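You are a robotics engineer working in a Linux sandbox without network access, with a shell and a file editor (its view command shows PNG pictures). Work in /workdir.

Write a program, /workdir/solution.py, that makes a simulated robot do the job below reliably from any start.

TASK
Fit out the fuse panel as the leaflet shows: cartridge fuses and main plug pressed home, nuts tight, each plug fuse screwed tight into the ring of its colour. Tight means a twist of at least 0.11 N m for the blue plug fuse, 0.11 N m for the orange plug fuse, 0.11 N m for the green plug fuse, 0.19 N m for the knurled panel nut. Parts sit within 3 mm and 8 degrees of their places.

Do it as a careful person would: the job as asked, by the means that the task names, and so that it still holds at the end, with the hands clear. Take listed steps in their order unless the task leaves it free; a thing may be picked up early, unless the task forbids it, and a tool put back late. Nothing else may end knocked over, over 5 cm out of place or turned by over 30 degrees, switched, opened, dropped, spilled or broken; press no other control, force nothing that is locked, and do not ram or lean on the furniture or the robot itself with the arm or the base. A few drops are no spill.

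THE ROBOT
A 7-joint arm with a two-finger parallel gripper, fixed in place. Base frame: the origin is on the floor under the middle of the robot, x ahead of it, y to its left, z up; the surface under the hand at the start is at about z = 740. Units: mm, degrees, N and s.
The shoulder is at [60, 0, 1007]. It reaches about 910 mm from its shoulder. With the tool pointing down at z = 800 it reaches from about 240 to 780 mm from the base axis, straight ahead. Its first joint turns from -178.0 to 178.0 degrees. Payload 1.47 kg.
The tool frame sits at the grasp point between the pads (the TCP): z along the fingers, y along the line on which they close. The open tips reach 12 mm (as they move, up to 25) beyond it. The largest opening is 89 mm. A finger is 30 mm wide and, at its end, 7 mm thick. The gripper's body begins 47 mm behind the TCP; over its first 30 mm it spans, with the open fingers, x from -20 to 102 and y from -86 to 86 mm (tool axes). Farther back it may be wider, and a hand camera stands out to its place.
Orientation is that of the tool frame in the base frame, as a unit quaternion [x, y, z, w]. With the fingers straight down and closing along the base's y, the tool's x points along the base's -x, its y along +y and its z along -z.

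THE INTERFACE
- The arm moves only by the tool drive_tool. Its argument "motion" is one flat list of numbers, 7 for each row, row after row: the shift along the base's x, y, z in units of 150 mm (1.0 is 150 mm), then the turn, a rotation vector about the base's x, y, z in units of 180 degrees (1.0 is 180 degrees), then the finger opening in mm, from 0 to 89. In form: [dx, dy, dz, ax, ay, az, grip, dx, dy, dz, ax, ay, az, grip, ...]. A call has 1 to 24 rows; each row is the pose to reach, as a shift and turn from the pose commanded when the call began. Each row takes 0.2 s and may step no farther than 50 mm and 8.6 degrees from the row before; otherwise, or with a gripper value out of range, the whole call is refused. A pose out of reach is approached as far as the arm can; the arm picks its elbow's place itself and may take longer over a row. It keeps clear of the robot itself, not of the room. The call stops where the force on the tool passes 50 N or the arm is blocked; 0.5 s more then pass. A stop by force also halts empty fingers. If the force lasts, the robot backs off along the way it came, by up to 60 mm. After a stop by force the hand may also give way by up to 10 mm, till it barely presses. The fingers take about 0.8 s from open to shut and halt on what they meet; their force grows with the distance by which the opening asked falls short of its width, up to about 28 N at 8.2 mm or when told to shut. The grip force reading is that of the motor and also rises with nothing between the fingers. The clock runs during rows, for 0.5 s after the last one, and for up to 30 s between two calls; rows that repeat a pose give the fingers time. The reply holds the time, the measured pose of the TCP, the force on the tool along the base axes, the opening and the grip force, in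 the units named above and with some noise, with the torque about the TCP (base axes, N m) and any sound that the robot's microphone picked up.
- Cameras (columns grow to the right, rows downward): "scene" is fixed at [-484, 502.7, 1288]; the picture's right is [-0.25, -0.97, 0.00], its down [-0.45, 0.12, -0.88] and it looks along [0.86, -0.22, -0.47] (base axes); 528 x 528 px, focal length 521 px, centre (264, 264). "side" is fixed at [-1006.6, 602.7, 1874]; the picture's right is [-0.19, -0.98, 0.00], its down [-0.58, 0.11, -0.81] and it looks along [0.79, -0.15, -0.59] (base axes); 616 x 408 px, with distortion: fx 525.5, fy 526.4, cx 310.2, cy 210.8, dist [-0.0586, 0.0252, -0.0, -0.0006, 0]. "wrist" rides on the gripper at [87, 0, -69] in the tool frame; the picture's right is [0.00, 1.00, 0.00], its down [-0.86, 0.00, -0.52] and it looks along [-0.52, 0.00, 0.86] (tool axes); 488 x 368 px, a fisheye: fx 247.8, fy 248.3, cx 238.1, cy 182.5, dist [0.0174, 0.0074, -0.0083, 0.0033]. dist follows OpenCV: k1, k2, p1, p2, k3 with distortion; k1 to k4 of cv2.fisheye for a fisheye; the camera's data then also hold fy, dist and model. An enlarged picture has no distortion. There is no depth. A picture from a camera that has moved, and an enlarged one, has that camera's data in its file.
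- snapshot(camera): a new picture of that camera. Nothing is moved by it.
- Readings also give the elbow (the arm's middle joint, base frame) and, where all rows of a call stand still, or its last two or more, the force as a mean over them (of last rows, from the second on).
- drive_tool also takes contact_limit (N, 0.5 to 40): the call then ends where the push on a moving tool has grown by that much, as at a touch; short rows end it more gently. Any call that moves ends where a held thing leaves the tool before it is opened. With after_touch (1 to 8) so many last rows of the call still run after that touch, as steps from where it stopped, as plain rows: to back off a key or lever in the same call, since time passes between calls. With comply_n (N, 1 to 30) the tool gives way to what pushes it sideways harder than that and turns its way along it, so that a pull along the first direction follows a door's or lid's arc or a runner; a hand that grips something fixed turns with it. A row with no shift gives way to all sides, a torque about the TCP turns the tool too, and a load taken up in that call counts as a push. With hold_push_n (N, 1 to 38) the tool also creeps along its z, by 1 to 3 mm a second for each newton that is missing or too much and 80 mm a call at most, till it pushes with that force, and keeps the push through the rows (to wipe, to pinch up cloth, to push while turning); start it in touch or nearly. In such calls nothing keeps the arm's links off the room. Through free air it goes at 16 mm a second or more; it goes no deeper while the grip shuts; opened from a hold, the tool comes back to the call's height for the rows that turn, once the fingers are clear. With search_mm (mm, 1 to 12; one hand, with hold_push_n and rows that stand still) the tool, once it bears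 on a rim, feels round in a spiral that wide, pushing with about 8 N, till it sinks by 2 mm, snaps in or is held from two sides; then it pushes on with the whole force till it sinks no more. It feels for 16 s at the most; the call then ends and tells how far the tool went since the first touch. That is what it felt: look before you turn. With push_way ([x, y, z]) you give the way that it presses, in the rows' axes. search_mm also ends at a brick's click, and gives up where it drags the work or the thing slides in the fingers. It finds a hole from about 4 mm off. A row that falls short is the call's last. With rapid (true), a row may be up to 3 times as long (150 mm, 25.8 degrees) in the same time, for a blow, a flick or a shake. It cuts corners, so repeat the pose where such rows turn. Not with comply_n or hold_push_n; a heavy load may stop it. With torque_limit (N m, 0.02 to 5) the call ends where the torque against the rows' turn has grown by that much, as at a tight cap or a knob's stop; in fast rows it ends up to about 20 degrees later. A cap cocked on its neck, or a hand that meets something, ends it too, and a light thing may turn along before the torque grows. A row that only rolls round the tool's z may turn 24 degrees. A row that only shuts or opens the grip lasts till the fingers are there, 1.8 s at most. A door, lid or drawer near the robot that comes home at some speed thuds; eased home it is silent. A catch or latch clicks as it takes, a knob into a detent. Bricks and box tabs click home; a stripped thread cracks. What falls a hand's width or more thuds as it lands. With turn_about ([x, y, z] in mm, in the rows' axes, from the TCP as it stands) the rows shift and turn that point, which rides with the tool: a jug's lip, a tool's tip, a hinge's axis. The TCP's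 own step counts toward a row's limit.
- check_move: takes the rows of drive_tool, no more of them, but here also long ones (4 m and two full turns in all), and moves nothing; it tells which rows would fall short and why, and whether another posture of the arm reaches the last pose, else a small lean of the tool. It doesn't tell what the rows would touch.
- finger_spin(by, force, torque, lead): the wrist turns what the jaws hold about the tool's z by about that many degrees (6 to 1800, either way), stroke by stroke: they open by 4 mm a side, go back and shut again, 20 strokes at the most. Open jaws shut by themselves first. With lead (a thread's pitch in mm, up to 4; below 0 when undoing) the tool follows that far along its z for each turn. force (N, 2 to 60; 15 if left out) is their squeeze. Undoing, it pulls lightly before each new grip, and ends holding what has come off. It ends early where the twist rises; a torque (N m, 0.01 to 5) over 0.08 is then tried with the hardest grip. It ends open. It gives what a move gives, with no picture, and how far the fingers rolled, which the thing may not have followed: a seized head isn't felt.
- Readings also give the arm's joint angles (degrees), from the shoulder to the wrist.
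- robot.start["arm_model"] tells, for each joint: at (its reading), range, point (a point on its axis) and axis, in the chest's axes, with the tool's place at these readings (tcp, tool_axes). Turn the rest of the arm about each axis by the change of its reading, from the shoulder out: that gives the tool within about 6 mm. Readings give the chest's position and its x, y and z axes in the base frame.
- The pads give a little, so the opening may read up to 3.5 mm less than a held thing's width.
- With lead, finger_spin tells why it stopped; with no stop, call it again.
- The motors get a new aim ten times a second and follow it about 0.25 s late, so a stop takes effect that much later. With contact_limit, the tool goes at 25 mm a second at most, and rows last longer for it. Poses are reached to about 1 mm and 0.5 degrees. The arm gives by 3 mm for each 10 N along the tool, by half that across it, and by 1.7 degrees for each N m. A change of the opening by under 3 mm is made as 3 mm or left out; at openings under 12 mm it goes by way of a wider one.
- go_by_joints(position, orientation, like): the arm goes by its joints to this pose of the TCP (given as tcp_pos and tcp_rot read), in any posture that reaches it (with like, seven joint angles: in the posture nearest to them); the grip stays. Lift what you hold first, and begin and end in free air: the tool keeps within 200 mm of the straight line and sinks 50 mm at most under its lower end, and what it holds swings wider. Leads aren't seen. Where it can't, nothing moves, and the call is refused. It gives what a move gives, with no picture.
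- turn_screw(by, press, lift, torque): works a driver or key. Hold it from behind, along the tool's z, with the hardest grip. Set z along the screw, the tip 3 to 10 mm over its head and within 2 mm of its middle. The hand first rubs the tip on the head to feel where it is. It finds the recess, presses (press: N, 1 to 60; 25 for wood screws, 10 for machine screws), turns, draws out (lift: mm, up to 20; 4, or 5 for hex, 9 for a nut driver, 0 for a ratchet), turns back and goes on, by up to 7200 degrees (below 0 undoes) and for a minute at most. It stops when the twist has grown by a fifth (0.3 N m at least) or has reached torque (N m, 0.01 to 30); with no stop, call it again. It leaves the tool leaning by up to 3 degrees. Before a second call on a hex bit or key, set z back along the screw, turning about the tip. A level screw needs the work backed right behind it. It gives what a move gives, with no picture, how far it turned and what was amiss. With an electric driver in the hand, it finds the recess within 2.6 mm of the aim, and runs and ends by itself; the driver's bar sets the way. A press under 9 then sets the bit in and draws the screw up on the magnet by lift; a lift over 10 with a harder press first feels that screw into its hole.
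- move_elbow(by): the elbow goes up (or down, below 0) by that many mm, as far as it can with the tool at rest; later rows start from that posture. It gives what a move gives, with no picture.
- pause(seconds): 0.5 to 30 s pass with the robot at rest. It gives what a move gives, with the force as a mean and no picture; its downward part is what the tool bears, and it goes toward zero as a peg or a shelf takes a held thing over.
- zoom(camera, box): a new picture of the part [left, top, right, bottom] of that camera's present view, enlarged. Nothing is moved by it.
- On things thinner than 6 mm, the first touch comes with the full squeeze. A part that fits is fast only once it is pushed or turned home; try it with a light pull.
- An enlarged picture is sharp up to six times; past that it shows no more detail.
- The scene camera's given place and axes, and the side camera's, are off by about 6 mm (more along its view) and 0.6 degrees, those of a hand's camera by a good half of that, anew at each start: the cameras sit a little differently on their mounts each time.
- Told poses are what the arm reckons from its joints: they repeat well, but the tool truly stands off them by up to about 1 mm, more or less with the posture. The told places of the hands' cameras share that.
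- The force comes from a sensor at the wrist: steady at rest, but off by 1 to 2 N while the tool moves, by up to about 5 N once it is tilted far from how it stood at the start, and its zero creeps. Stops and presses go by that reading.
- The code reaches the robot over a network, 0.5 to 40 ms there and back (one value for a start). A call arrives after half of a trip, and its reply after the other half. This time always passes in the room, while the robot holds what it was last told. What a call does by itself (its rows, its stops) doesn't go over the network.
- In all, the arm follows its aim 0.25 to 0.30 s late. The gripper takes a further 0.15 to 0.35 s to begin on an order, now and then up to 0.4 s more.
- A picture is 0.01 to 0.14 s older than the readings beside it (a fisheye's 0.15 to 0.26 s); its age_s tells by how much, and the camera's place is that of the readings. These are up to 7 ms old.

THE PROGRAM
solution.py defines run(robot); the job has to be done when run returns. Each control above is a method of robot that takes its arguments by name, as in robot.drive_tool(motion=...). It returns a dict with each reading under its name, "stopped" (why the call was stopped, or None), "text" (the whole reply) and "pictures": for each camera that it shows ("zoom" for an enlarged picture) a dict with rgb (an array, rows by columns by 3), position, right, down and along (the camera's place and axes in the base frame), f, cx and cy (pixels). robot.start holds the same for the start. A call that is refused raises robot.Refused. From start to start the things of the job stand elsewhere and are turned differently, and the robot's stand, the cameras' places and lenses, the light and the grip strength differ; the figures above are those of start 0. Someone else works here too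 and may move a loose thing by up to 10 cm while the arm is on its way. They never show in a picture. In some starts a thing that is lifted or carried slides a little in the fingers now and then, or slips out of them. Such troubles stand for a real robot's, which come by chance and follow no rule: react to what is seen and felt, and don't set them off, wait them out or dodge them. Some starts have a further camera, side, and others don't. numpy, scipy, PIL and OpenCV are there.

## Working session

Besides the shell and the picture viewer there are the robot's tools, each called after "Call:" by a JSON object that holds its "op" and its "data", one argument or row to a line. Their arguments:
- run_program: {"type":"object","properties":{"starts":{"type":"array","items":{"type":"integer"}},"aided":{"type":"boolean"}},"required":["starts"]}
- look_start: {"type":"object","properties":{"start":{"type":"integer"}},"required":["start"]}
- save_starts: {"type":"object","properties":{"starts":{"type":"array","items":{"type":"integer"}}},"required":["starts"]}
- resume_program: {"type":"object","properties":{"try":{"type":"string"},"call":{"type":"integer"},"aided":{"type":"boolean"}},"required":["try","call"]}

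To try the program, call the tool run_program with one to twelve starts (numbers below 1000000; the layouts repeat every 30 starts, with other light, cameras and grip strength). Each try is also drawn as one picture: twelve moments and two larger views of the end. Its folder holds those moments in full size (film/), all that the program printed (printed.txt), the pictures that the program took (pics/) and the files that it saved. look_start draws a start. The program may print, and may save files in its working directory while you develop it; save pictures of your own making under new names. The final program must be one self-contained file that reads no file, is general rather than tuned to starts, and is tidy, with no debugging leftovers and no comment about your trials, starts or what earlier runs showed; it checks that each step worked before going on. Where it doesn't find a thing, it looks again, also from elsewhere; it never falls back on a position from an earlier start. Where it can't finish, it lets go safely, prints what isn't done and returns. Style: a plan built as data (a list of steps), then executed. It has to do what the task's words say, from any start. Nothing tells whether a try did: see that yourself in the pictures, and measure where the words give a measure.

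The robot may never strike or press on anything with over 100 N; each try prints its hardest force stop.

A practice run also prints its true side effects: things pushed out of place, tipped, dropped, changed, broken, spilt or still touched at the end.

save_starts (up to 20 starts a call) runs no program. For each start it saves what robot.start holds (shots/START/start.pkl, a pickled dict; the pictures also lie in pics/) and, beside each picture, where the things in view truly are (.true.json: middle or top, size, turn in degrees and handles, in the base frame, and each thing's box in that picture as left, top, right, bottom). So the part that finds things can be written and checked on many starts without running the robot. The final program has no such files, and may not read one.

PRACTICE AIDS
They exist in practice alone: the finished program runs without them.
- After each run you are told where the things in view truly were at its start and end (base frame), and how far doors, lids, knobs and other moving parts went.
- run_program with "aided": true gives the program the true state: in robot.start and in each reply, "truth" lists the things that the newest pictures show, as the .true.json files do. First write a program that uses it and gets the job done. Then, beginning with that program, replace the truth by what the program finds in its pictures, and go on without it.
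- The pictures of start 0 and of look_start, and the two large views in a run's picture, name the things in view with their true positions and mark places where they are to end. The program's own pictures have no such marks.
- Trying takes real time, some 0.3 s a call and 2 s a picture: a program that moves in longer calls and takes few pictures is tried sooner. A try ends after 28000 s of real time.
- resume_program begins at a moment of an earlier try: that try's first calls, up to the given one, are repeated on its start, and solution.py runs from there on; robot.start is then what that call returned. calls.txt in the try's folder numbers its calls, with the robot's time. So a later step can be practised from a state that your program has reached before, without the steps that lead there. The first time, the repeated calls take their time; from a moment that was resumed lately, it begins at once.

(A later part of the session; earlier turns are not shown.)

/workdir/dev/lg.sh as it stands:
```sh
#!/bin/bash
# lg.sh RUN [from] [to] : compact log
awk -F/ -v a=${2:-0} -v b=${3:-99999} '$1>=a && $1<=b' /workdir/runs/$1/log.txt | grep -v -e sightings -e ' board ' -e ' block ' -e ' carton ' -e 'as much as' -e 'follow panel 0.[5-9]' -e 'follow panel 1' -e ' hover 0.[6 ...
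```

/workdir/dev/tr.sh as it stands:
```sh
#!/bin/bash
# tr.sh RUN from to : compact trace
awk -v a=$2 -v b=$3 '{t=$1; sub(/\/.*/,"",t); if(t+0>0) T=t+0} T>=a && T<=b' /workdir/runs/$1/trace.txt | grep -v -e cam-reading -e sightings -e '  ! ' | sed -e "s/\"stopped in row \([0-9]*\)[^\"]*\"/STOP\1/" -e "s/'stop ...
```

Call:
{"op": "run_program", "data": {
  "starts": [80,81,82,83,84,85,86,87,88,89]
}}

```text
start 80: the program ran to its end; ended at 1125 s after 700 calls; force stops 0; side effects: none; picture: runs/043_start80/film.png
truly, at the start (base frame, mm): panel cover middle [347.0, 79.0, 751.0], turned -92.0 degrees; cartridge fuse middle [426.0, 323.0, 761.0], turned -87.0 degrees; cartridge fuse middle [473.0, 325.0, 761.0], turned -87.0 degrees; knurled panel nut middle [289.0, 289.0, 747.0], turned -107.0 degrees; knurled panel nut middle [447.0, 496.0, 747.0], turned -85.0 degrees; blue plug fuse middle [291.0, -216.0, 758.0], turned -157.0 degrees; orange plug fuse middle [616.0, -297.0, 758.0], turned -67.0 degrees; green plug fuse middle [561.0, -210.0, 758.0], turned 58.0 degrees; blue plug fuse middle [560.0, -132.0, 758.0], turned 54.0 degrees; main plug middle [643.0, 331.0, 758.0], turned 25.0 degrees; fuse panel middle [525.0, 70.0, 763.0], turned -90.0 degrees; drilled fuse block middle [450.0, -180.0, 751.0], turned -90.0 degrees; fuse panel leaflet middle [768.0, 43.0, 873.0], turned -91.0 degrees
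truly, at the end (base frame, mm): panel cover middle [525.0, 71.0, 785.0], turned -91.0 degrees; cartridge fuse middle [551.0, 168.0, 763.0], turned -90.0 degrees; cartridge fuse middle [499.0, 168.0, 763.0], turned -90.0 degrees; knurled panel nut middle [525.0, 207.0, 784.0], turned 53.0 degrees; knurled panel nut middle [524.0, -67.0, 784.0], turned -108.0 degrees; blue plug fuse middle [492.0, -20.0, 775.0], turned -147.0 degrees; orange plug fuse middle [556.0, -20.0, 775.0], turned 151.0 degrees; green plug fuse middle [492.0, 35.0, 775.0], turned 57.0 degrees; blue plug fuse middle [556.0, 35.0, 775.0], turned 135.0 degrees; main plug middle [525.0, 115.0, 785.0], turned 90.0 degrees; fuse panel middle [524.0, 70.0, 763.0], turned -90.0 degrees; fuse parts board middle [456.0, 324.0, 752.0], turned -87.0 degrees; drilled fuse block middle [450.0, -180.0, 751.0], turned -90.0 degrees; fuse panel leaflet middle [768.0, 43.0, 873.0], turned -91.0 degrees
truly, parts that move: green mailer right inner wall turns from 90 (shut) to 0 (open) degrees: -0 at the start, -0 to -0 on the way, -0 at the end; green mailer right wall top turns from 90 (shut) to 0 (open) degrees: -0 at the start, -0 to -0 on the way, -0 at the end; green mailer right outer wall turns from 90 (shut) to 0 (open) degrees: -0 at the start, -0 to -0 on the way, -0 at the end; green mailer right front ear turns from 90 (shut) to 0 (open) degrees: -0 at the start, -0 to -0 on the way, -0 at the end; green mailer right back ear turns from 90 (shut) to 0 (open) degrees: 0 at the start, 0 to 0 on the way, 0 at the end; green mailer right lid wing turns from 90 (shut) to 0 (open) degrees: 0 at the start, 0 to 0 on the way, 0 at the end
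done: cartridge fuse 1
done: cartridge fuse 2
done: cover
done: nut 1
done: nut 2
plug fuse 1: drive_tool was refused: row 1 steps farther than a row can; nothing moved
done: plug fuse 1
done: plug fuse 2
done: plug fuse 3
done: plug fuse 4
done: main plug

start 81: the program ran to its end; ended at 1183 s after 725 calls; force stops 0; side effects: none; picture: runs/043_start81/film.png
truly, at the start (base frame, mm): panel cover middle [339.0, 301.0, 751.0], turned -44.0 degrees; cartridge fuse middle [213.0, 524.0, 761.0], turned -45.0 degrees; cartridge fuse middle [247.0, 558.0, 761.0], turned -45.0 degrees; knurled panel nut middle [267.0, 688.0, 747.0], turned 48.0 degrees; knurled panel nut middle [254.0, 465.0, 752.0], turned 48.0 degrees; blue plug fuse middle [664.0, 101.0, 758.0], turned -87.0 degrees; orange plug fuse middle [515.0, 76.0, 758.0], turned -70.0 degrees; green plug fuse middle [452.0, 110.0, 758.0], turned 142.0 degrees; blue plug fuse middle [684.0, 273.0, 758.0], turned -84.0 degrees; main plug middle [107.0, 467.0, 762.0], turned -17.0 degrees; drilled fuse block middle [587.0, 191.0, 751.0], turned -45.0 degrees; fuse panel middle [463.0, 421.0, 763.0], turned -45.0 degrees
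truly, at the end (base frame, mm): panel cover middle [463.0, 421.0, 785.0], turned -45.0 degrees; cartridge fuse middle [413.0, 508.0, 763.0], turned -45.0 degrees; cartridge fuse middle [376.0, 471.0, 763.0], turned -45.0 degrees; knurled panel nut middle [366.0, 517.0, 784.0], turned 120.0 degrees; knurled panel nut middle [560.0, 323.0, 784.0], turned -142.0 degrees; blue plug fuse middle [510.0, 418.0, 775.0], turned 140.0 degrees; orange plug fuse middle [549.0, 379.0, 775.0], turned -82.0 degrees; green plug fuse middle [465.0, 373.0, 775.0], turned 153.0 degrees; blue plug fuse middle [504.0, 334.0, 775.0], turned -74.0 degrees; main plug middle [431.0, 452.0, 785.0], turned -45.0 degrees; fuse panel middle [463.0, 420.0, 763.0], turned -45.0 degrees; fuse parts board middle [233.0, 544.0, 752.0], turned -45.0 degrees; drilled fuse block middle [587.0, 191.0, 751.0], turned -45.0 degrees; fuse panel leaflet middle [625.0, 561.0, 873.0], turned -40.0 degrees
truly, parts that move: green mailer right inner wall turns from 90 (shut) to 0 (open) degrees: -0 at the start, -0 to -0 on the way, -0 at the end; green mailer right wall top turns from 90 (shut) to 0 (open) degrees: -0 at the start, -0 to -0 on the way, -0 at the end; green mailer right outer wall turns from 90 (shut) to 0 (open) degrees: -0 at the start, -0 to -0 on the way, -0 at the end; green mailer right front ear turns from 90 (shut) to 0 (open) degrees: -0 at the start, -0 to -0 on the way, -0 at the end; green mailer right back ear turns from 90 (shut) to 0 (open) degrees: 0 at the start, 0 to 0 on the way, 0 at the end; green mailer right lid wing turns from 90 (shut) to 0 (open) degrees: 0 at the start, 0 to 0 on the way, 0 at the end
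cartridge fuse 1: the arm did not get there (stopped in row 13: the held thing left the tool; the commanded pose is now the measured one)
done: cartridge fuse 1
done: cartridge fuse 2
done: cover
done: nut 1
done: nut 2
done: plug fuse 1
done: plug fuse 2
done: plug fuse 3
plug fuse 4: the arm did not get there (stopped in row 8: the held thing left the tool; the commanded pose is now the measured one)
done: plug fuse 4
done: main plug

start 82: the program ran to its end; ended at 1185 s after 755 calls; force stops 0; side effects: none; picture: runs/043_start82/film.png
truly, at the start (base frame, mm): panel cover middle [376.0, 186.0, 751.0], turned -43.0 degrees; cartridge fuse middle [279.0, 480.0, 761.0], turned -32.0 degrees; cartridge fuse middle [304.0, 520.0, 761.0], turned -32.0 degrees; knurled panel nut middle [360.0, 504.0, 755.0], turned -73.0 degrees; knurled panel nut middle [197.0, 432.0, 755.0], turned 39.0 degrees; blue plug fuse middle [583.0, -31.0, 758.0], turned 58.0 degrees; orange plug fuse middle [520.0, 4.0, 758.0], turned 69.0 degrees; green plug fuse middle [752.0, 55.0, 758.0], turned -137.0 degrees; blue plug fuse middle [704.0, 183.0, 758.0], turned 80.0 degrees; main plug middle [169.0, 313.0, 762.0], turned -156.0 degrees; drilled fuse block middle [622.0, 85.0, 751.0], turned -45.0 degrees; fuse panel middle [499.0, 315.0, 763.0], turned -45.0 degrees
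truly, at the end (base frame, mm): panel cover middle [497.0, 314.0, 785.0], turned -45.0 degrees; cartridge fuse middle [412.0, 364.0, 763.0], turned 135.0 degrees; cartridge fuse middle [448.0, 401.0, 763.0], turned -45.0 degrees; knurled panel nut middle [595.0, 217.0, 784.0], turned -77.0 degrees; knurled panel nut middle [402.0, 411.0, 784.0], turned 173.0 degrees; blue plug fuse middle [546.0, 312.0, 775.0], turned -26.0 degrees; orange plug fuse middle [584.0, 273.0, 775.0], turned 98.0 degrees; green plug fuse middle [500.0, 267.0, 775.0], turned -133.0 degrees; blue plug fuse middle [539.0, 228.0, 775.0], turned -82.0 degrees; main plug middle [467.0, 346.0, 785.0], turned 135.0 degrees; fuse panel middle [498.0, 314.0, 763.0], turned -45.0 degrees; fuse parts board middle [294.0, 504.0, 752.0], turned -32.0 degrees; drilled fuse block middle [622.0, 85.0, 751.0], turned -45.0 degrees; fuse panel leaflet middle [729.0, 396.0, 873.0], turned -53.0 degrees
truly, parts that move: green mailer right inner wall turns from 90 (shut) to 0 (open) degrees: -0 at the start, -0 to -0 on the way, -0 at the end; green mailer right wall top turns from 90 (shut) to 0 (open) degrees: -0 at the start, -0 to -0 on the way, -0 at the end; green mailer right outer wall turns from 90 (shut) to 0 (open) degrees: -0 at the start, -0 to -0 on the way, -0 at the end; green mailer right back ear turns from 90 (shut) to 0 (open) degrees: 0 at the start, 0 to 0 on the way, 0 at the end; green mailer right front ear turns from 90 (shut) to 0 (open) degrees: -0 at the start, -0 to -0 on the way, -0 at the end
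done: cartridge fuse 1
done: cartridge fuse 2
done: cover
nut 1: the arm did not get there (stopped in row 9: the held thing left the tool; the commanded pose is now the measured one)
done: nut 1
done: nut 2
done: plug fuse 1
done: plug fuse 2
plug fuse 3: the fingers did not close on the part
plug fuse 3: the arm did not get there (stopped in row 6: the held thing left the tool; the commanded pose is now the measured one)
done: plug fuse 3
done: plug fuse 4
done: main plug

start 83: the program ran to its end; ended at 1069 s after 658 calls; force stops 0; side effects: none; picture: runs/043_start83/film.png
truly, at the start (base frame, mm): panel cover middle [337.0, 235.0, 751.0], turned -40.0 degrees; cartridge fuse middle [206.0, 482.0, 761.0], turned -39.0 degrees; cartridge fuse middle [236.0, 519.0, 761.0], turned -39.0 degrees; knurled panel nut middle [84.0, 526.0, 747.0], turned -70.0 degrees; knurled panel nut middle [113.0, 374.0, 747.0], turned 60.0 degrees; blue plug fuse middle [453.0, 61.0, 758.0], turned 9.0 degrees; orange plug fuse middle [524.0, 28.0, 758.0], turned -146.0 degrees; green plug fuse middle [681.0, 233.0, 758.0], turned 92.0 degrees; blue plug fuse middle [722.0, 128.0, 758.0], turned 119.0 degrees; main plug middle [175.0, 612.0, 761.0], turned -103.0 degrees; fuse parts board middle [225.0, 504.0, 752.0], turned -39.0 degrees; green mailer right inner wall middle [3.0, 644.0, 741.0], turned to -0.0 degrees (shut 90.0, open 0.0)
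truly, at the end (base frame, mm): panel cover middle [462.0, 351.0, 785.0], turned -45.0 degrees; cartridge fuse middle [376.0, 400.0, 763.0], turned 135.0 degrees; cartridge fuse middle [413.0, 437.0, 763.0], turned -45.0 degrees; knurled panel nut middle [559.0, 252.0, 784.0], turned -22.0 degrees; knurled panel nut middle [366.0, 447.0, 784.0], turned -141.0 degrees; blue plug fuse middle [504.0, 263.0, 775.0], turned 11.0 degrees; orange plug fuse middle [549.0, 308.0, 775.0], turned -146.0 degrees; green plug fuse middle [465.0, 302.0, 775.0], turned -41.0 degrees; blue plug fuse middle [510.0, 347.0, 775.0], turned -14.0 degrees; main plug middle [431.0, 382.0, 785.0], turned 135.0 degrees; fuse panel middle [463.0, 350.0, 763.0], turned -45.0 degrees; fuse parts board middle [225.0, 504.0, 752.0], turned -39.0 degrees; drilled fuse block middle [587.0, 120.0, 751.0], turned -45.0 degrees; fuse panel leaflet middle [587.0, 553.0, 873.0], turned -58.0 degrees
truly, parts that move: green mailer right inner wall turns from 90 (shut) to 0 (open) degrees: -0 at the start, -0 to -0 on the way, -0 at the end; green mailer right wall top turns from 90 (shut) to 0 (open) degrees: -0 at the start, -0 to -0 on the way, -0 at the end; green mailer right outer wall turns from 90 (shut) to 0 (open) degrees: -0 at the start, -0 to -0 on the way, -0 at the end; green mailer right front ear turns from 90 (shut) to 0 (open) degrees: -0 at the start, -0 to -0 on the way, -0 at the end; green mailer right back ear turns from 90 (shut) to 0 (open) degrees: 0 at the start, 0 to 0 on the way, 0 at the end
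done: cartridge fuse 1
done: cartridge fuse 2
done: cover
done: nut 1
nut 2: the fingers did not close on the part
done: nut 2
done: plug fuse 1
done: plug fuse 2
done: plug fuse 3
done: plug fuse 4
done: main plug

start 84: the program ran to its end; ended at 983 s after 649 calls; force stops 0; side effects: none; picture: runs/043_start84/film.png
truly, at the start (base frame, mm): panel cover middle [302.0, 344.0, 751.0], turned -39.0 degrees; cartridge fuse middle [180.0, 574.0, 761.0], turned -47.0 degrees; cartridge fuse middle [215.0, 606.0, 761.0], turned -47.0 degrees; knurled panel nut middle [322.0, 603.0, 752.0], turned -144.0 degrees; knurled panel nut middle [383.0, 661.0, 747.0], turned 18.0 degrees; blue plug fuse middle [642.0, 175.0, 758.0], turned -157.0 degrees; orange plug fuse middle [452.0, 192.0, 758.0], turned 47.0 degrees; green plug fuse middle [614.0, 335.0, 758.0], turned -155.0 degrees; blue plug fuse middle [499.0, 92.0, 758.0], turned 84.0 degrees; main plug middle [270.0, 743.0, 762.0], turned -101.0 degrees; drilled fuse block middle [552.0, 226.0, 751.0], turned -45.0 degrees; fuse panel middle [428.0, 456.0, 763.0], turned -45.0 degrees; fuse panel leaflet middle [646.0, 534.0, 873.0], turned -44.0 degrees
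truly, at the end (base frame, mm): panel cover middle [428.0, 457.0, 785.0], turned -45.0 degrees; cartridge fuse middle [341.0, 506.0, 763.0], turned -45.0 degrees; cartridge fuse middle [377.0, 543.0, 763.0], turned -45.0 degrees; knurled panel nut middle [531.0, 308.0, 747.0], turned 62.0 degrees; knurled panel nut middle [331.0, 553.0, 784.0], turned 144.0 degrees; blue plug fuse middle [642.0, 175.0, 758.0], turned -157.0 degrees; orange plug fuse middle [452.0, 192.0, 758.0], turned 47.0 degrees; green plug fuse middle [614.0, 335.0, 758.0], turned -155.0 degrees; blue plug fuse middle [499.0, 92.0, 758.0], turned 84.0 degrees; main plug middle [270.0, 743.0, 762.0], turned -101.0 degrees; fuse panel middle [428.0, 456.0, 763.0], turned -45.0 degrees; fuse parts board middle [202.0, 595.0, 752.0], turned -47.0 degrees; drilled fuse block middle [552.0, 226.0, 751.0], turned -45.0 degrees; fuse panel leaflet middle [646.0, 534.0, 873.0], turned -44.0 degrees
truly, parts that move: green mailer right inner wall turns from 90 (shut) to 0 (open) degrees: -0 at the start, -0 to -0 on the way, -0 at the end; green mailer right wall top turns from 90 (shut) to 0 (open) degrees: -0 at the start, -0 to -0 on the way, -0 at the end; green mailer right outer wall turns from 90 (shut) to 0 (open) degrees: -0 at the start, -0 to -0 on the way, -0 at the end; green mailer right front ear turns from 90 (shut) to 0 (open) degrees: -0 at the start, -0 to -0 on the way, -0 at the end; green mailer right back ear turns from 90 (shut) to 0 (open) degrees: 0 at the start, 0 to 0 on the way, 0 at the end
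done: cartridge fuse 1
cartridge fuse 2: the cartridge fuse is not pressed home
done: cartridge fuse 2
done: cover
done: nut 1
nut 2: the nut did not get over its seat
nut 2: the nut cannot be gripped where it lies
nut 2: the nut cannot be gripped where it lies
nut 2: the nut cannot be gripped where it lies
nut 2: the nut cannot be gripped where it lies
nut 2: the nut cannot be gripped where it lies
nut 2: the nut cannot be gripped where it lies
nut 2: the nut cannot be gripped where it lies
nut 2: the nut cannot be gripped where it lies
nut 2: the nut cannot be gripped where it lies
nut 2: the nut cannot be gripped where it lies
nut 2: the nut cannot be gripped where it lies
not done: nut 2, plug fuse 1, plug fuse 2, plug fuse 3, plug fuse 4, main plug

start 85: the program ran to its end; ended at 1127 s after 707 calls; force stops 0; side effects: none; picture: runs/043_start85/film.png
truly, at the start (base frame, mm): panel cover middle [345.0, 314.0, 751.0], turned -44.0 degrees; cartridge fuse middle [218.0, 533.0, 761.0], turned -45.0 degrees; cartridge fuse middle [251.0, 567.0, 761.0], turned -45.0 degrees; knurled panel nut middle [350.0, 720.0, 747.0], turned 20.0 degrees; knurled panel nut middle [149.0, 415.0, 747.0], turned -126.0 degrees; blue plug fuse middle [652.0, 289.0, 758.0], turned 89.0 degrees; orange plug fuse middle [776.0, 240.0, 758.0], turned 106.0 degrees; green plug fuse middle [597.0, 15.0, 758.0], turned 156.0 degrees; blue plug fuse middle [491.0, 73.0, 755.0], turned 116.0 degrees; main plug middle [70.0, 546.0, 762.0], turned -170.0 degrees; fuse parts board middle [238.0, 554.0, 752.0], turned -45.0 degrees; fuse panel middle [463.0, 421.0, 763.0], turned -45.0 degrees
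truly, at the end (base frame, mm): panel cover middle [462.0, 421.0, 785.0], turned -45.0 degrees; cartridge fuse middle [412.0, 508.0, 763.0], turned -45.0 degrees; cartridge fuse middle [376.0, 470.0, 763.0], turned 135.0 degrees; knurled panel nut middle [559.0, 324.0, 784.0], turned 51.0 degrees; knurled panel nut middle [366.0, 517.0, 784.0], turned -27.0 degrees; blue plug fuse middle [510.0, 418.0, 775.0], turned -59.0 degrees; orange plug fuse middle [549.0, 379.0, 775.0], turned 28.0 degrees; green plug fuse middle [465.0, 373.0, 775.0], turned -5.0 degrees; blue plug fuse middle [504.0, 334.0, 775.0], turned 103.0 degrees; main plug middle [431.0, 453.0, 785.0], turned 135.0 degrees; fuse panel middle [463.0, 420.0, 763.0], turned -45.0 degrees; fuse parts board middle [238.0, 554.0, 752.0], turned -45.0 degrees; drilled fuse block middle [560.0, 163.0, 751.0], turned -56.0 degrees; fuse panel leaflet middle [625.0, 566.0, 873.0], turned -43.0 degrees
truly, parts that move: green mailer right inner wall turns from 90 (shut) to 0 (open) degrees: -0 at the start, -0 to -0 on the way, -0 at the end; green mailer right wall top turns from 90 (shut) to 0 (open) degrees: -0 at the start, -0 to -0 on the way, -0 at the end; green mailer right outer wall turns from 90 (shut) to 0 (open) degrees: -0 at the start, -0 to -0 on the way, -0 at the end; green mailer right front ear turns from 90 (shut) to 0 (open) degrees: -0 at the start, -0 to -0 on the way, -0 at the end; green mailer right lid wing turns from 90 (shut) to 0 (open) degrees: 0 at the start, 0 to 0 on the way, 0 at the end; green mailer right back ear turns from 90 (shut) to 0 (open) degrees: 0 at the start, 0 to 0 on the way, 0 at the end
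done: cartridge fuse 1
done: cartridge fuse 2
done: cover
done: nut 1
done: nut 2
done: plug fuse 1
done: plug fuse 2
done: plug fuse 3
plug fuse 4: the arm did not get there (out of reach)
  while setting it down: the arm did not get there (out of reach)
done: plug fuse 4
done: main plug

start 86: the program ran to its end; ended at 1089 s after 668 calls; force stops 0; side effects: none; picture: runs/043_start86/film.png
truly, at the start (base frame, mm): panel cover middle [365.0, 367.0, 751.0], turned -44.0 degrees; cartridge fuse middle [216.0, 601.0, 761.0], turned -47.0 degrees; cartridge fuse middle [251.0, 634.0, 761.0], turned -47.0 degrees; knurled panel nut middle [367.0, 645.0, 752.0], turned 39.0 degrees; knurled panel nut middle [337.0, 782.0, 747.0], turned -135.0 degrees; blue plug fuse middle [707.0, 239.0, 758.0], turned 10.0 degrees; orange plug fuse middle [655.0, 355.0, 758.0], turned 169.0 degrees; green plug fuse middle [583.0, 126.0, 758.0], turned 134.0 degrees; blue plug fuse middle [564.0, 67.0, 758.0], turned -22.0 degrees; main plug middle [111.0, 651.0, 762.0], turned -129.0 degrees; fuse panel middle [463.0, 491.0, 763.0], turned -45.0 degrees; drilled fuse block middle [587.0, 262.0, 751.0], turned -45.0 degrees; fuse panel leaflet middle [662.0, 623.0, 873.0], turned -59.0 degrees; fuse parts board middle [237.0, 621.0, 752.0], turned -47.0 degrees
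truly, at the end (base frame, mm): panel cover middle [463.0, 491.0, 785.0], turned -45.0 degrees; cartridge fuse middle [413.0, 578.0, 763.0], turned -45.0 degrees; cartridge fuse middle [376.0, 542.0, 763.0], turned -45.0 degrees; knurled panel nut middle [560.0, 394.0, 784.0], turned 87.0 degrees; knurled panel nut middle [366.0, 588.0, 784.0], turned 14.0 degrees; blue plug fuse middle [504.0, 405.0, 775.0], turned -130.0 degrees; orange plug fuse middle [549.0, 450.0, 775.0], turned 172.0 degrees; green plug fuse middle [465.0, 444.0, 775.0], turned -10.0 degrees; blue plug fuse middle [510.0, 489.0, 775.0], turned -131.0 degrees; main plug middle [432.0, 523.0, 785.0], turned 135.0 degrees; fuse panel middle [463.0, 491.0, 763.0], turned -45.0 degrees; fuse parts board middle [237.0, 621.0, 752.0], turned -47.0 degrees; drilled fuse block middle [587.0, 262.0, 751.0], turned -45.0 degrees; fuse panel leaflet middle [662.0, 623.0, 873.0], turned -59.0 degrees
truly, parts that move: green mailer right inner wall turns from 90 (shut) to 0 (open) degrees: -0 at the start, -0 to -0 on the way, -0 at the end; green mailer right wall top turns from 90 (shut) to 0 (open) degrees: -0 at the start, -0 to -0 on the way, -0 at the end; green mailer right outer wall turns from 90 (shut) to 0 (open) degrees: -0 at the start, -0 to -0 on the way, -0 at the end; green mailer right front ear turns from 90 (shut) to 0 (open) degrees: -0 at the start, -0 to -0 on the way, -0 at the end; green mailer right lid wing turns from 90 (shut) to 0 (open) degrees: 0 at the start, 0 to 0 on the way, 0 at the end; green mailer tuck flap turns from 90 (shut) to 0 (open) degrees: -0 at the start, -0 to -0 on the way, -0 at the end
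done: cartridge fuse 1
done: cartridge fuse 2
done: cover
done: nut 1
done: nut 2
done: plug fuse 1
done: plug fuse 2
done: plug fuse 3
done: plug fuse 4
done: main plug

start 87: the program ran to its end; ended at 1195 s after 763 calls; force stops 0; side effects: none; picture: runs/043_start87/film.png
truly, at the start (base frame, mm): panel cover middle [458.0, 249.0, 751.0], turned -39.0 degrees; cartridge fuse middle [329.0, 498.0, 761.0], turned -43.0 degrees; cartridge fuse middle [361.0, 533.0, 761.0], turned -43.0 degrees; knurled panel nut middle [232.0, 405.0, 747.0], turned 42.0 degrees; knurled panel nut middle [295.0, 659.0, 747.0], turned -20.0 degrees; blue plug fuse middle [725.0, 28.0, 758.0], turned 35.0 degrees; orange plug fuse middle [768.0, 91.0, 758.0], turned 92.0 degrees; green plug fuse middle [678.0, -17.0, 758.0], turned 155.0 degrees; blue plug fuse middle [745.0, 271.0, 758.0], turned -56.0 degrees; main plug middle [340.0, 649.0, 758.0], turned -53.0 degrees; fuse panel middle [569.0, 385.0, 763.0], turned -45.0 degrees; fuse parts board middle [349.0, 519.0, 752.0], turned -43.0 degrees; drilled fuse block middle [693.0, 156.0, 751.0], turned -45.0 degrees; fuse panel leaflet middle [741.0, 564.0, 873.0], turned -52.0 degrees
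truly, at the end (base frame, mm): panel cover middle [568.0, 385.0, 785.0], turned -45.0 degrees; cartridge fuse middle [482.0, 435.0, 763.0], turned 135.0 degrees; cartridge fuse middle [518.0, 473.0, 763.0], turned -45.0 degrees; knurled panel nut middle [472.0, 482.0, 784.0], turned -155.0 degrees; knurled panel nut middle [666.0, 288.0, 784.0], turned 145.0 degrees; blue plug fuse middle [610.0, 299.0, 775.0], turned -94.0 degrees; orange plug fuse middle [655.0, 344.0, 775.0], turned -72.0 degrees; green plug fuse middle [571.0, 338.0, 775.0], turned -10.0 degrees; blue plug fuse middle [616.0, 383.0, 775.0], turned -170.0 degrees; main plug middle [181.0, 562.0, 759.0], turned 16.0 degrees; green mailer right inner wall middle [109.0, 680.0, 741.0], turned to -0.0 degrees (shut 90.0, open 0.0); fuse parts board middle [350.0, 520.0, 752.0], turned -43.0 degrees; green mailer right wall top middle [85.0, 704.0, 741.0], turned to -0.0 degrees (shut 90.0, open 0.0); green mailer right outer wall middle [59.0, 730.0, 741.0], turned to -0.0 degrees (shut 90.0, open 0.0); green mailer right front ear middle [-8.0, 681.0, 741.0], turned to -0.0 degrees (shut 90.0, open 0.0); projector bulb carton middle [276.0, 757.0, 749.0], turned -41.0 degrees
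truly, parts that move: green mailer right inner wall turns from 90 (shut) to 0 (open) degrees: -0 at the start, -0 to -0 on the way, -0 at the end; green mailer right wall top turns from 90 (shut) to 0 (open) degrees: -0 at the start, -0 to -0 on the way, -0 at the end; green mailer right outer wall turns from 90 (shut) to 0 (open) degrees: -0 at the start, -0 to -0 on the way, -0 at the end; green mailer right front ear turns from 90 (shut) to 0 (open) degrees: -0 at the start, -0 to -0 on the way, -0 at the end; green mailer right back ear turns from 90 (shut) to 0 (open) degrees: 0 at the start, 0 to 0 on the way, 0 at the end; green mailer right lid wing turns from 90 (shut) to 0 (open) degrees: 0 at the start, 0 to 0 on the way, 0 at the end
done: cartridge fuse 1
cartridge fuse 2: the arm did not get there (stopped in row 9: the held thing left the tool; the commanded pose is now the measured one)
done: cartridge fuse 2
done: cover
nut 1: the nut did not come up well
done: nut 1
done: nut 2
done: plug fuse 1
done: plug fuse 2
done: plug fuse 3
done: plug fuse 4
main plug: the arm did not get there (out of reach)
  while setting it down: the arm did not get there (out of reach)
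main plug: the arm did not get there (out of reach)
main plug: the arm did not get there (out of reach)
main plug: the arm did not get there (out of reach)
main plug: the arm did not get there (out of reach)
main plug: the arm did not get there (out of reach)
main plug: the arm did not get there (out of reach)
main plug: the arm did not get there (out of reach)
main plug: the arm did not get there (out of reach)
main plug: the arm did not get there (out of reach)
main plug: the arm did not get there (out of reach)
main plug: the arm did not get there (out of reach)
while clearing the hand: the arm did not get there (out of reach)
not done: main plug

start 88: the program ran to its end; ended at 1003 s after 625 calls; force stops 0; side effects: none; picture: runs/043_start88/film.png
truly, at the start (base frame, mm): panel cover middle [301.0, 350.0, 751.0], turned -47.0 degrees; cartridge fuse middle [177.0, 553.0, 761.0], turned -46.0 degrees; cartridge fuse middle [211.0, 586.0, 761.0], turned -46.0 degrees; knurled panel nut middle [48.0, 607.0, 747.0], turned 126.0 degrees; knurled panel nut middle [417.0, 751.0, 747.0], turned 36.0 degrees; blue plug fuse middle [444.0, 170.0, 758.0], turned -46.0 degrees; orange plug fuse middle [476.0, 103.0, 758.0], turned 84.0 degrees; green plug fuse middle [703.0, 239.0, 758.0], turned 51.0 degrees; blue plug fuse middle [659.0, 304.0, 758.0], turned 113.0 degrees; main plug middle [176.0, 696.0, 762.0], turned 28.0 degrees; fuse parts board middle [198.0, 573.0, 752.0], turned -46.0 degrees; fuse panel middle [428.0, 456.0, 763.0], turned -45.0 degrees
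truly, at the end (base frame, mm): panel cover middle [428.0, 457.0, 785.0], turned -45.0 degrees; cartridge fuse middle [377.0, 543.0, 763.0], turned -45.0 degrees; cartridge fuse middle [340.0, 507.0, 763.0], turned 135.0 degrees; knurled panel nut middle [331.0, 553.0, 784.0], turned -119.0 degrees; knurled panel nut middle [524.0, 359.0, 784.0], turned -130.0 degrees; blue plug fuse middle [469.0, 369.0, 775.0], turned -48.0 degrees; orange plug fuse middle [514.0, 415.0, 775.0], turned 86.0 degrees; green plug fuse middle [430.0, 408.0, 775.0], turned -92.0 degrees; blue plug fuse middle [475.0, 454.0, 775.0], turned 114.0 degrees; main plug middle [396.0, 488.0, 785.0], turned -45.0 degrees; fuse panel middle [428.0, 456.0, 763.0], turned -45.0 degrees; fuse parts board middle [198.0, 573.0, 752.0], turned -46.0 degrees; drilled fuse block middle [552.0, 226.0, 751.0], turned -45.0 degrees; fuse panel leaflet middle [636.0, 562.0, 873.0], turned -49.0 degrees
truly, parts that move: green mailer right inner wall turns from 90 (shut) to 0 (open) degrees: -0 at the start, -0 to -0 on the way, -0 at the end; green mailer right wall top turns from 90 (shut) to 0 (open) degrees: -0 at the start, -0 to -0 on the way, -0 at the end; green mailer right outer wall turns from 90 (shut) to 0 (open) degrees: -0 at the start, -0 to -0 on the way, -0 at the end; green mailer right back ear turns from 90 (shut) to 0 (open) degrees: 0 at the start, 0 to 0 on the way, 0 at the end; green mailer right front ear turns from 90 (shut) to 0 (open) degrees: -0 at the start, -0 to -0 on the way, -0 at the end; green mailer right lid wing turns from 90 (shut) to 0 (open) degrees: 0 at the start, 0 to 0 on the way, 0 at the end
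done: cartridge fuse 1
done: cartridge fuse 2
done: cover
done: nut 1
done: nut 2
done: plug fuse 1
done: plug fuse 2
done: plug fuse 3
done: plug fuse 4
done: main plug

start 89: the program ran to its end; ended at 1029 s after 651 calls; force stops 0; side effects: none; picture: runs/043_start89/film.png
truly, at the start (base frame, mm): panel cover middle [453.0, -12.0, 751.0], turned -89.0 degrees; cartridge fuse middle [536.0, 215.0, 761.0], turned -90.0 degrees; cartridge fuse middle [584.0, 215.0, 761.0], turned -90.0 degrees; knurled panel nut middle [705.0, 274.0, 747.0], turned 47.0 degrees; knurled panel nut middle [404.0, 254.0, 747.0], turned -37.0 degrees; blue plug fuse middle [558.0, -351.0, 758.0], turned 4.0 degrees; orange plug fuse middle [503.0, -383.0, 758.0], turned 179.0 degrees; green plug fuse middle [430.0, -257.0, 758.0], turned -28.0 degrees; blue plug fuse middle [620.0, -390.0, 758.0], turned 164.0 degrees; main plug middle [506.0, 360.0, 762.0], turned 42.0 degrees; fuse parts board middle [565.0, 215.0, 752.0], turned -90.0 degrees; green mailer right inner wall middle [508.0, 503.0, 741.0], turned to -0.0 degrees (shut 90.0, open 0.0); projector bulb carton middle [680.0, 440.0, 749.0], turned -86.0 degrees; green mailer right wall top middle [508.0, 538.0, 741.0], turned to -0.0 degrees (shut 90.0, open 0.0); green mailer right outer wall middle [508.0, 574.0, 741.0], turned to -0.0 degrees (shut 90.0, open 0.0); green mailer right front ear middle [425.0, 588.0, 741.0], turned to -0.0 degrees (shut 90.0, open 0.0)
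truly, at the end (base frame, mm): panel cover middle [626.0, -29.0, 785.0], turned -90.0 degrees; cartridge fuse middle [599.0, 68.0, 763.0], turned 90.0 degrees; cartridge fuse middle [651.0, 67.0, 763.0], turned -90.0 degrees; knurled panel nut middle [625.0, -167.0, 784.0], turned 117.0 degrees; knurled panel nut middle [625.0, 107.0, 784.0], turned 84.0 degrees; blue plug fuse middle [593.0, -120.0, 775.0], turned -145.0 degrees; orange plug fuse middle [657.0, -120.0, 775.0], turned 72.0 degrees; green plug fuse middle [593.0, -65.0, 775.0], turned -42.0 degrees; blue plug fuse middle [657.0, -65.0, 775.0], turned 14.0 degrees; main plug middle [625.0, 15.0, 785.0], turned -90.0 degrees; fuse panel middle [625.0, -30.0, 763.0], turned -90.0 degrees; fuse parts board middle [566.0, 215.0, 752.0], turned -90.0 degrees; drilled fuse block middle [596.0, -278.0, 751.0], turned -92.0 degrees; fuse panel leaflet middle [841.0, -14.0, 873.0], turned -95.0 degrees
truly, parts that move: green mailer right inner wall turns from 90 (shut) to 0 (open) degrees: -0 at the start, -0 to -0 on the way, -0 at the end; green mailer right wall top turns from 90 (shut) to 0 (open) degrees: -0 at the start, -0 to -0 on the way, -0 at the end; green mailer right outer wall turns from 90 (shut) to 0 (open) degrees: -0 at the start, -0 to -0 on the way, -0 at the end; green mailer right front ear turns from 90 (shut) to 0 (open) degrees: -0 at the start, -0 to -0 on the way, -0 at the end; green mailer right lid wing turns from 90 (shut) to 0 (open) degrees: 0 at the start, 0 to 0 on the way, 0 at the end; green mailer right back ear turns from 90 (shut) to 0 (open) degrees: 0 at the start, 0 to 0 on the way, 0 at the end
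done: cartridge fuse 1
done: cartridge fuse 2
done: cover
done: nut 1
done: nut 2
done: plug fuse 1
done: plug fuse 2
plug fuse 3: the fingers did not close on the part
done: plug fuse 3
done: plug fuse 4
done: main plug
```

```bash
cd /workdir; grep -n -e "main plug 0" runs/043_start87/log.txt; T=$(grep -e "===== main plug 0" runs/043_start87/log.txt | cut -d/ -f1); bash dev/tr.sh 043_start87 $T $((T+75)) 260 | head -60
```

```text
232:1068/1576 ===== main plug 0
233:1072/1582 examine main plug 0.83 at [-347.7   25.3   18.6] tilt 124.0
234:1078/1588 examine main plug 0.80 at [-347.3   25.1   17.6] tilt 124.4
238:1098/1606 in hand main plug 0.94 0.93 [-0.39  0.64 -0.44 -0.41 -0.39 -0.28] held [-2.01  0.67 20.23] at [-409.3 -149.7   46.4] tilt 124.6
241:1108/1618 examine main plug 0.90 at [-410.6 -149.4   18.9] tilt 125.5
242:1114/1623 examine main plug 0.83 at [-410.3 -149.9   18.1] tilt 124.9
1068/1575 follow panel 0.91 [-0.15 -0.42 -0.81 -0. -0.17 0.04]
1068/1576 inspect 0.75 at [90. -31.5 35.] tilt 0.3
1068/1576 sits 0.48 0.59 0.49
1068/1576 >> done: plug fuse 4
1068/1576 ===== main plug 0
 1071.8 16 p [323.5 634.4 864.2] lag [0.01 -0.29 0.19] F [0.0 0.4 -0.6] Mz 0.04 w 70.4 q [78 38 -14 86 12 42 -40] 
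1072/1582 examine main plug 0.83 at [-347.7 25.3 18.6] tilt 124.0
 1078.2 15 p [344. 630.7 853.8] lag [-0.34 -0.22 -0.03] F [-0.4 0.3 -0.9] Mz 0.03 w 70.4 q [87 43 -28 83 26 45 30] 
1078/1588 examine main plug 0.80 at [-347.3 25.1 17.6] tilt 124.4
1078/1588 grip cost 541.92 onward 452.50 width 42.60 gap 16 pitch 130.00 posture [619.92 120.12 5.61 5.12]
 1080.1 1 p [344. 630.8 853.9] lag [-0.34 -0.32 -0.13] F [-0.5 0.3 -1.1] Mz 0.02 w 58.4 q [87 43 -28 83 26 45 30] 
 1083.5 14 p [346.9 641.6 833.4] lag [-0.24 0.27 0.41] F [0.2 0.1 -0.3] Mz 0.05 w 58.4 q [80 60 -34 54 36 72 104] 
1084/1593 hover 0.80 [-0.31 -0.03 -0.46]
 1085.6 3 {c: 5} p [343.1 644.8 801.1] lag [0.15 -0.01 -0.09] F [0.0 0.2 -0.2] Mz 0.06 w 58.4 q [82 63 -35 55 38 69 103] 
 1087.3 6 {c: 4} p [343. 645.8 785.9] lag [-0.11 -0.3 -0.34] F [-0.1 0.6 -0.3] Mz 0.05 w 58.4 q [82 64 -35 56 39 67 103] 
 1088.9 5 {c: 4} p [342.3 645.7 778.2] lag [-0.01 -0.04 0.14] F [-0.1 -0.1 -0.5] Mz 0.05 w 58.4 q [82 65 -34 56 39 67 104] 
 1090.8 1 p [342.2 645.8 778.5] lag [0.09 -0.14 -0.16] F [0.1 0.4 0.0] Mz 0.05 w 42.9 q [82 65 -34 56 38 67 103] 
 1092.9 3 {c: 9} p [342.3 645.7 815.1] lag [-0.01 -0.04 -0.76] F [-0.1 0.0 -0.9] Mz 0.04 w 42.9 q [82 62 -35 55 37 70 104] 
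1093/1600 rest [125. 0. 0.] 44.83
 1097.8 21 p [173.6 572.4 806.9] lag [-0.12 -0.52 -0.08] F [0.3 0.0 -0.5] Mz 0.05 w 42.9 q [93 37 -18 93 13 57 -5] 
1098/1606 in hand main plug 0.94 0.93 [-0.39 0.64 -0.44 -0.41 -0.39 -0.28] held [-2.01 0.67 20.23] at [-409.3 -149.7 46.4] tilt 124.6
1098/1606 rest [125. 0. 0.] 34.23
 1099.0 2 p [173.3 572.3 800.7] lag [-0.25 -0.06 -0.33] F [0.1 0.1 -0.2] Mz 0.05 w 42.9 q [93 37 -17 94 13 55 -5] 
 1100.3 3 {c: 4} p [173. 572.2 782.7] lag [-0.2 -0.03 0.33] F [0.2 -0.3 -0.2] Mz 0.05 w 42.9 q [93 39 -17 94 13 53 -4] 
 1102.2 7 {c: 3} p [172.8 572.2 778.2] lag [0.05 0.01 -3.5] F [0.2 0.1 0.6] Mz 0.06 w 42.9 q [92 39 -16 94 14 53 -5] [STOP7]
1102/1610 set down at [-410. -150.4 17.7] tilt 125.0
 1103.3 1 p [172.8 572.2 778.1] lag [0. 0. 0.1] F [0.1 -0.1 0.2] Mz 0.06 w 49.6 q [92 39 -16 94 14 53 -5] 
 1105.7 2 {c: 12} p [173.7 574.7 822.3] lag [-0.04 -0.15 -0.2] F [0.3 0.3 -0.2] Mz 0.05 w 49.6 q [92 36 -17 92 12 58 -4] 
 1106.9 1 p [173.7 574.6 822.2] lag [-0.04 -0.05 -0.1] F [0.3 0.3 -0.2] Mz 0.05 w 69.6 q [92 36 -17 92 12 58 -4] 
 1108.5 5 p [175.4 585.4 864.1] lag [0.25 0.29 -0.05] F [0.0 0.0 -0.3] Mz 0.05 w 69.6 q [92 31 -16 93 10 57 -7] 
1108/1618 examine main plug 0.90 at [-410.6 -149.4 18.9] tilt 125.5
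 1114.0 12 p [181.1 549.7 853.5] lag [-0.25 0.09 0.02] F [-0.1 0.4 -0.8] Mz 0.05 w 69.6 q [104 19 -27 120 18 29 45] 
1114/1623 examine main plug 0.83 at [-410.3 -149.9 18.1] tilt 124.9
1114/1623 grip cost 243.07 onward 171.00 width 42.60 gap 16 pitch 80.00 posture [358.36 5.38 44.91 3.3]
 1115.9 1 p [181.1 549.8 853.5] lag [-0.25 -0.01 0.02] F [-0.1 0.4 -0.7] Mz 0.04 w 58.4 q [104 19 -27 120 18 29 45] 
 1116.8 0 elbow p [181.1 549.8 853.5] lag [-0.25 -0.01 0.02] F [-0.3 0.5 -0.9] Mz 0.04 w 58.4 q [104 19 -27 120 18 29 45] ['out of reach approached as far as the arm can: row 1']
 1119.8 12 p [158.7 520.2 812.7] lag [-0.06 -0.02 -0.17] F [-0.4 1.3 -2.4] Mz -0.02 w 58.4 q [88 23 -6 146 9 -34 -1] 
1120/1628 hover 0.86 [-0.04 -0.09 0.]
 1121.8 3 {c: 5} p [165.1 542.6 789.3] lag [-0.36 0.26 -0.01] F [-0.6 1.0 -2.3] Mz -0.04 w 58.4 q [88 30 -5 140 8 -34 0] 
 1123.6 6 {c: 4} p [167.8 553.4 779.1] lag [-0.43 -0.21 -0.39] F [-0.5 1.3 -2.0] Mz -0.05 w 58.4 q [87 32 -5 137 8 -34 0] 
 1125.2 5 {c: 4} p [168.7 557.2 773.6] lag [-0.03 0.23 -0.29] F [-0.5 1.3 -1.9] Mz -0.03 w 58.4 q [87 34 -5 136 8 -34 0] 
 1127.1 1 p [168.9 557.2 773.6] lag [-0.23 0.23 -0.29] F [-0.4 1.2 -2.0] Mz -0.04 w 42.9 q [87 34 -5 136 8 -34 0] 
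 1129.2 3 {c: 9} p [168.4 557.1 809.] lag [0.27 0.33 0.31] F [-0.5 1.4 -2.8] Mz -0.04 w 42.9 q [88 27 -6 138 10 -29 -1] 
1129/1635 rest [38. 0. 0.] 25.99
 1134.5 22 p [175.4 547.2 802.4] lag [1.53 -2.81 -1.88] F [-0.4 1.4 -2.5] Mz -0.04 w 42.9 q [113 34 -17 124 75 -22 -176] ["out of reach approached as far as the arm can: row 19 (row 19: the arm would meet the robot's body; short by 1.0 mm and 8.0 degrees)"]
1134/1641 >> main plug: the arm did not get there (out of reach)
1134/1641 ===== main plug 1
 1135.5 2 p [175.8 546.9 802.4] lag [-0.4 0.3 0.] F [-0.8 1.3 -2.3] Mz -0.09 w 42.9 q [112 34 -17 124 75 -22 -176] 
 1136.3 3 {c: 9} p [175.8 546.9 802.4] lag [-0.4 0.3 25.] F [-0.7 1.3 -2.3] Mz -0.08 w 42.9 q [112 34 -17 124 75 -22 -176] ["out of reach approached as far as the arm can: row 1 (row 1: the arm would meet the robot's body; short by 8.0 mm and 0.0 degrees)"]
1136/1643 rest [38. 0. 0.] 19.55
 1137.2 13 p [176.3 545.6 802.6] lag [244.04 -252.25 167.89] F [-0.8 1.7 -2.5] Mz -0.11 w 42.9 q [112 33 -16 125 74 -23 -176] ["out of reach approached as far as the arm can: row 1 (row 1: the arm would meet the robot's body; short by 31.0 mm and 6.0 degrees)"
 1138.0 7 p [176.4 545.7 802.6] lag [0.53 -1.31 -2.08] F [-0.7 1.7 -2.6] Mz -0.1 w 42.9 q [112 33 -16 125 74 -23 -176] ["out of reach approached as far as the arm can: row 1 (row 1: the arm would meet the robot's body; short by 1.0 mm and 7.0 degrees)"]
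1138/1646 >> while setting it down: the arm did not get there (out of reach)
 1140.8 24 {c: 3} p [176.1 545.9 775.7] lag [0.3 -0.2 -45.1] F [-0.5 1.6 -1.5] Mz -0.07 w 42.9 q [114 37 -20 128 58 -23 -157] [STOP11]
 1141.9 1 p [176. 545.9 776.6] lag [0.1 0. -0.9] F [-1.1 1.7 0.0] Mz -0.08 w 49.6 q [114 37 -20 128 58 -23 -158] 
```

```bash
cd /workdir; T=$(grep -e "===== nut 2 0" runs/043_start84/log.txt | cut -d/ -f1); bash dev/lg.sh 043_start84 $T $((T+220)) 220 | head -60
```

```text
464 inspect 0.90 at [-138.4 0.7 45.2] tilt 1.0
464 sits 1.52 1.58 1.09
464 ===== nut 2 0
466 examine nut 0.73 at [-178.7 28.7 9.7] tilt 88.7
470 examine nut 0.72 at [-179.6 29.5 11.7] tilt 89.2
470 grip cost 359.01 onward 300.00 width 23.70 gap 16 pitch 90.00 posture [585.97 -59.51 0.79 0.68]
485 rest [90. 0. 0.] 58.79
488 in hand nut 0.79 0.79 [0.03 0.24 0.73 0. -0.92 -0.74] held [-3.96 0.3 24.2] at [-152. -128.9 40.1] tilt 88.8
488 rest [90. 0. 0.] 54.69
493 set down at [-151.6 -129.2 11.6] tilt 89.9
499 examine nut 0.80 at [-150.8 -129.2 10.2] tilt 90.1
504 examine nut 0.78 at [-152.2 -129.3 12.] tilt 90.7
504 grip cost 233.18 onward 175.67 width 23.70 gap 16 pitch 50.00 posture [385.33 108.53 40.67 36.59]
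519 rest [0. 0. 0.] 18.26
523 in hand nut 0.73 0.72 [-0.05 0.53 -0.11 0.09 1.37 0.11] held [-1.77 0.51 24.89] at [-131.8 -169.5 35.5] tilt 1.4
523 rest [0. 0. 0.] 17.21
527 set down at [-132.1 -168.9 9.9] tilt 0.1
534 examine nut 0.82 at [-132.7 -168.1 7.6] tilt 1.8
538 examine nut 0.86 at [-132.3 -168.1 8.1] tilt 3.8
538 grip cost -11.72 onward -13.04 width 23.70 gap 16 pitch 0.00 posture [370.59 52.34 3.83 3.03]
556 in hand nut 0.65 0.37 [3.17 0.69 2.66 0.51 -0.52 0.] held [3.16 0.65 24.96] at [134.4 -1.6 74.1] tilt 0.7
556 in hand nut 0.83 0.37 [1.46 0.68 4.79 1.6 -4.11 0.01] held [1.19 0.56 27.09] at [136.2 -0.7 72.] tilt 4.4
558 ! ['STOP
558 >> nut 2: the nut did not get over its seat
558 ===== nut 2 1
589 inspect 0.12 at [144. -5.5 46.5] tilt 14.8
592 examine nut 0.62 at [172. -35.2 8.9] tilt 65.4
595 examine nut 0.65 at [179.2 -32.1 8.2] tilt 2.5
595 grip cost inf onward inf width 23.70 gap 16 pitch 170.00 posture [738.87 65.73 169.7 8.02]
595 >> nut 2: the nut cannot be gripped where it lies
595 ===== nut 2 2
625 inspect 0.11 at [138.2 -0.1 31.8] tilt 13.6
628 examine nut 0.61 at [172.6 -35.2 9.4] tilt 66.1
631 examine nut 0.61 at [179.7 -32.3 7.9] tilt 1.7
631 grip cost inf onward inf width 23.70 gap 16 pitch 170.00 posture [741.45 56.65 169.86 7.34]
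631 >> nut 2: the nut cannot be gripped where it lies
631 ===== nut 2 3
662 inspect 0.11 at [137. 0.4 30.1] tilt 17.9
665 examine nut 0.63 at [172.3 -34.8 9.3] tilt 66.0
668 examine nut 0.69 at [178.8 -31.9 7.5] tilt 2.5
668 grip cost inf onward inf width 23.70 gap 16 pitch 170.00 posture [737.51 69.01 169.69 8.36]
668 >> nut 2: the nut cannot be gripped where it lies
668 ===== nut 2 4
```

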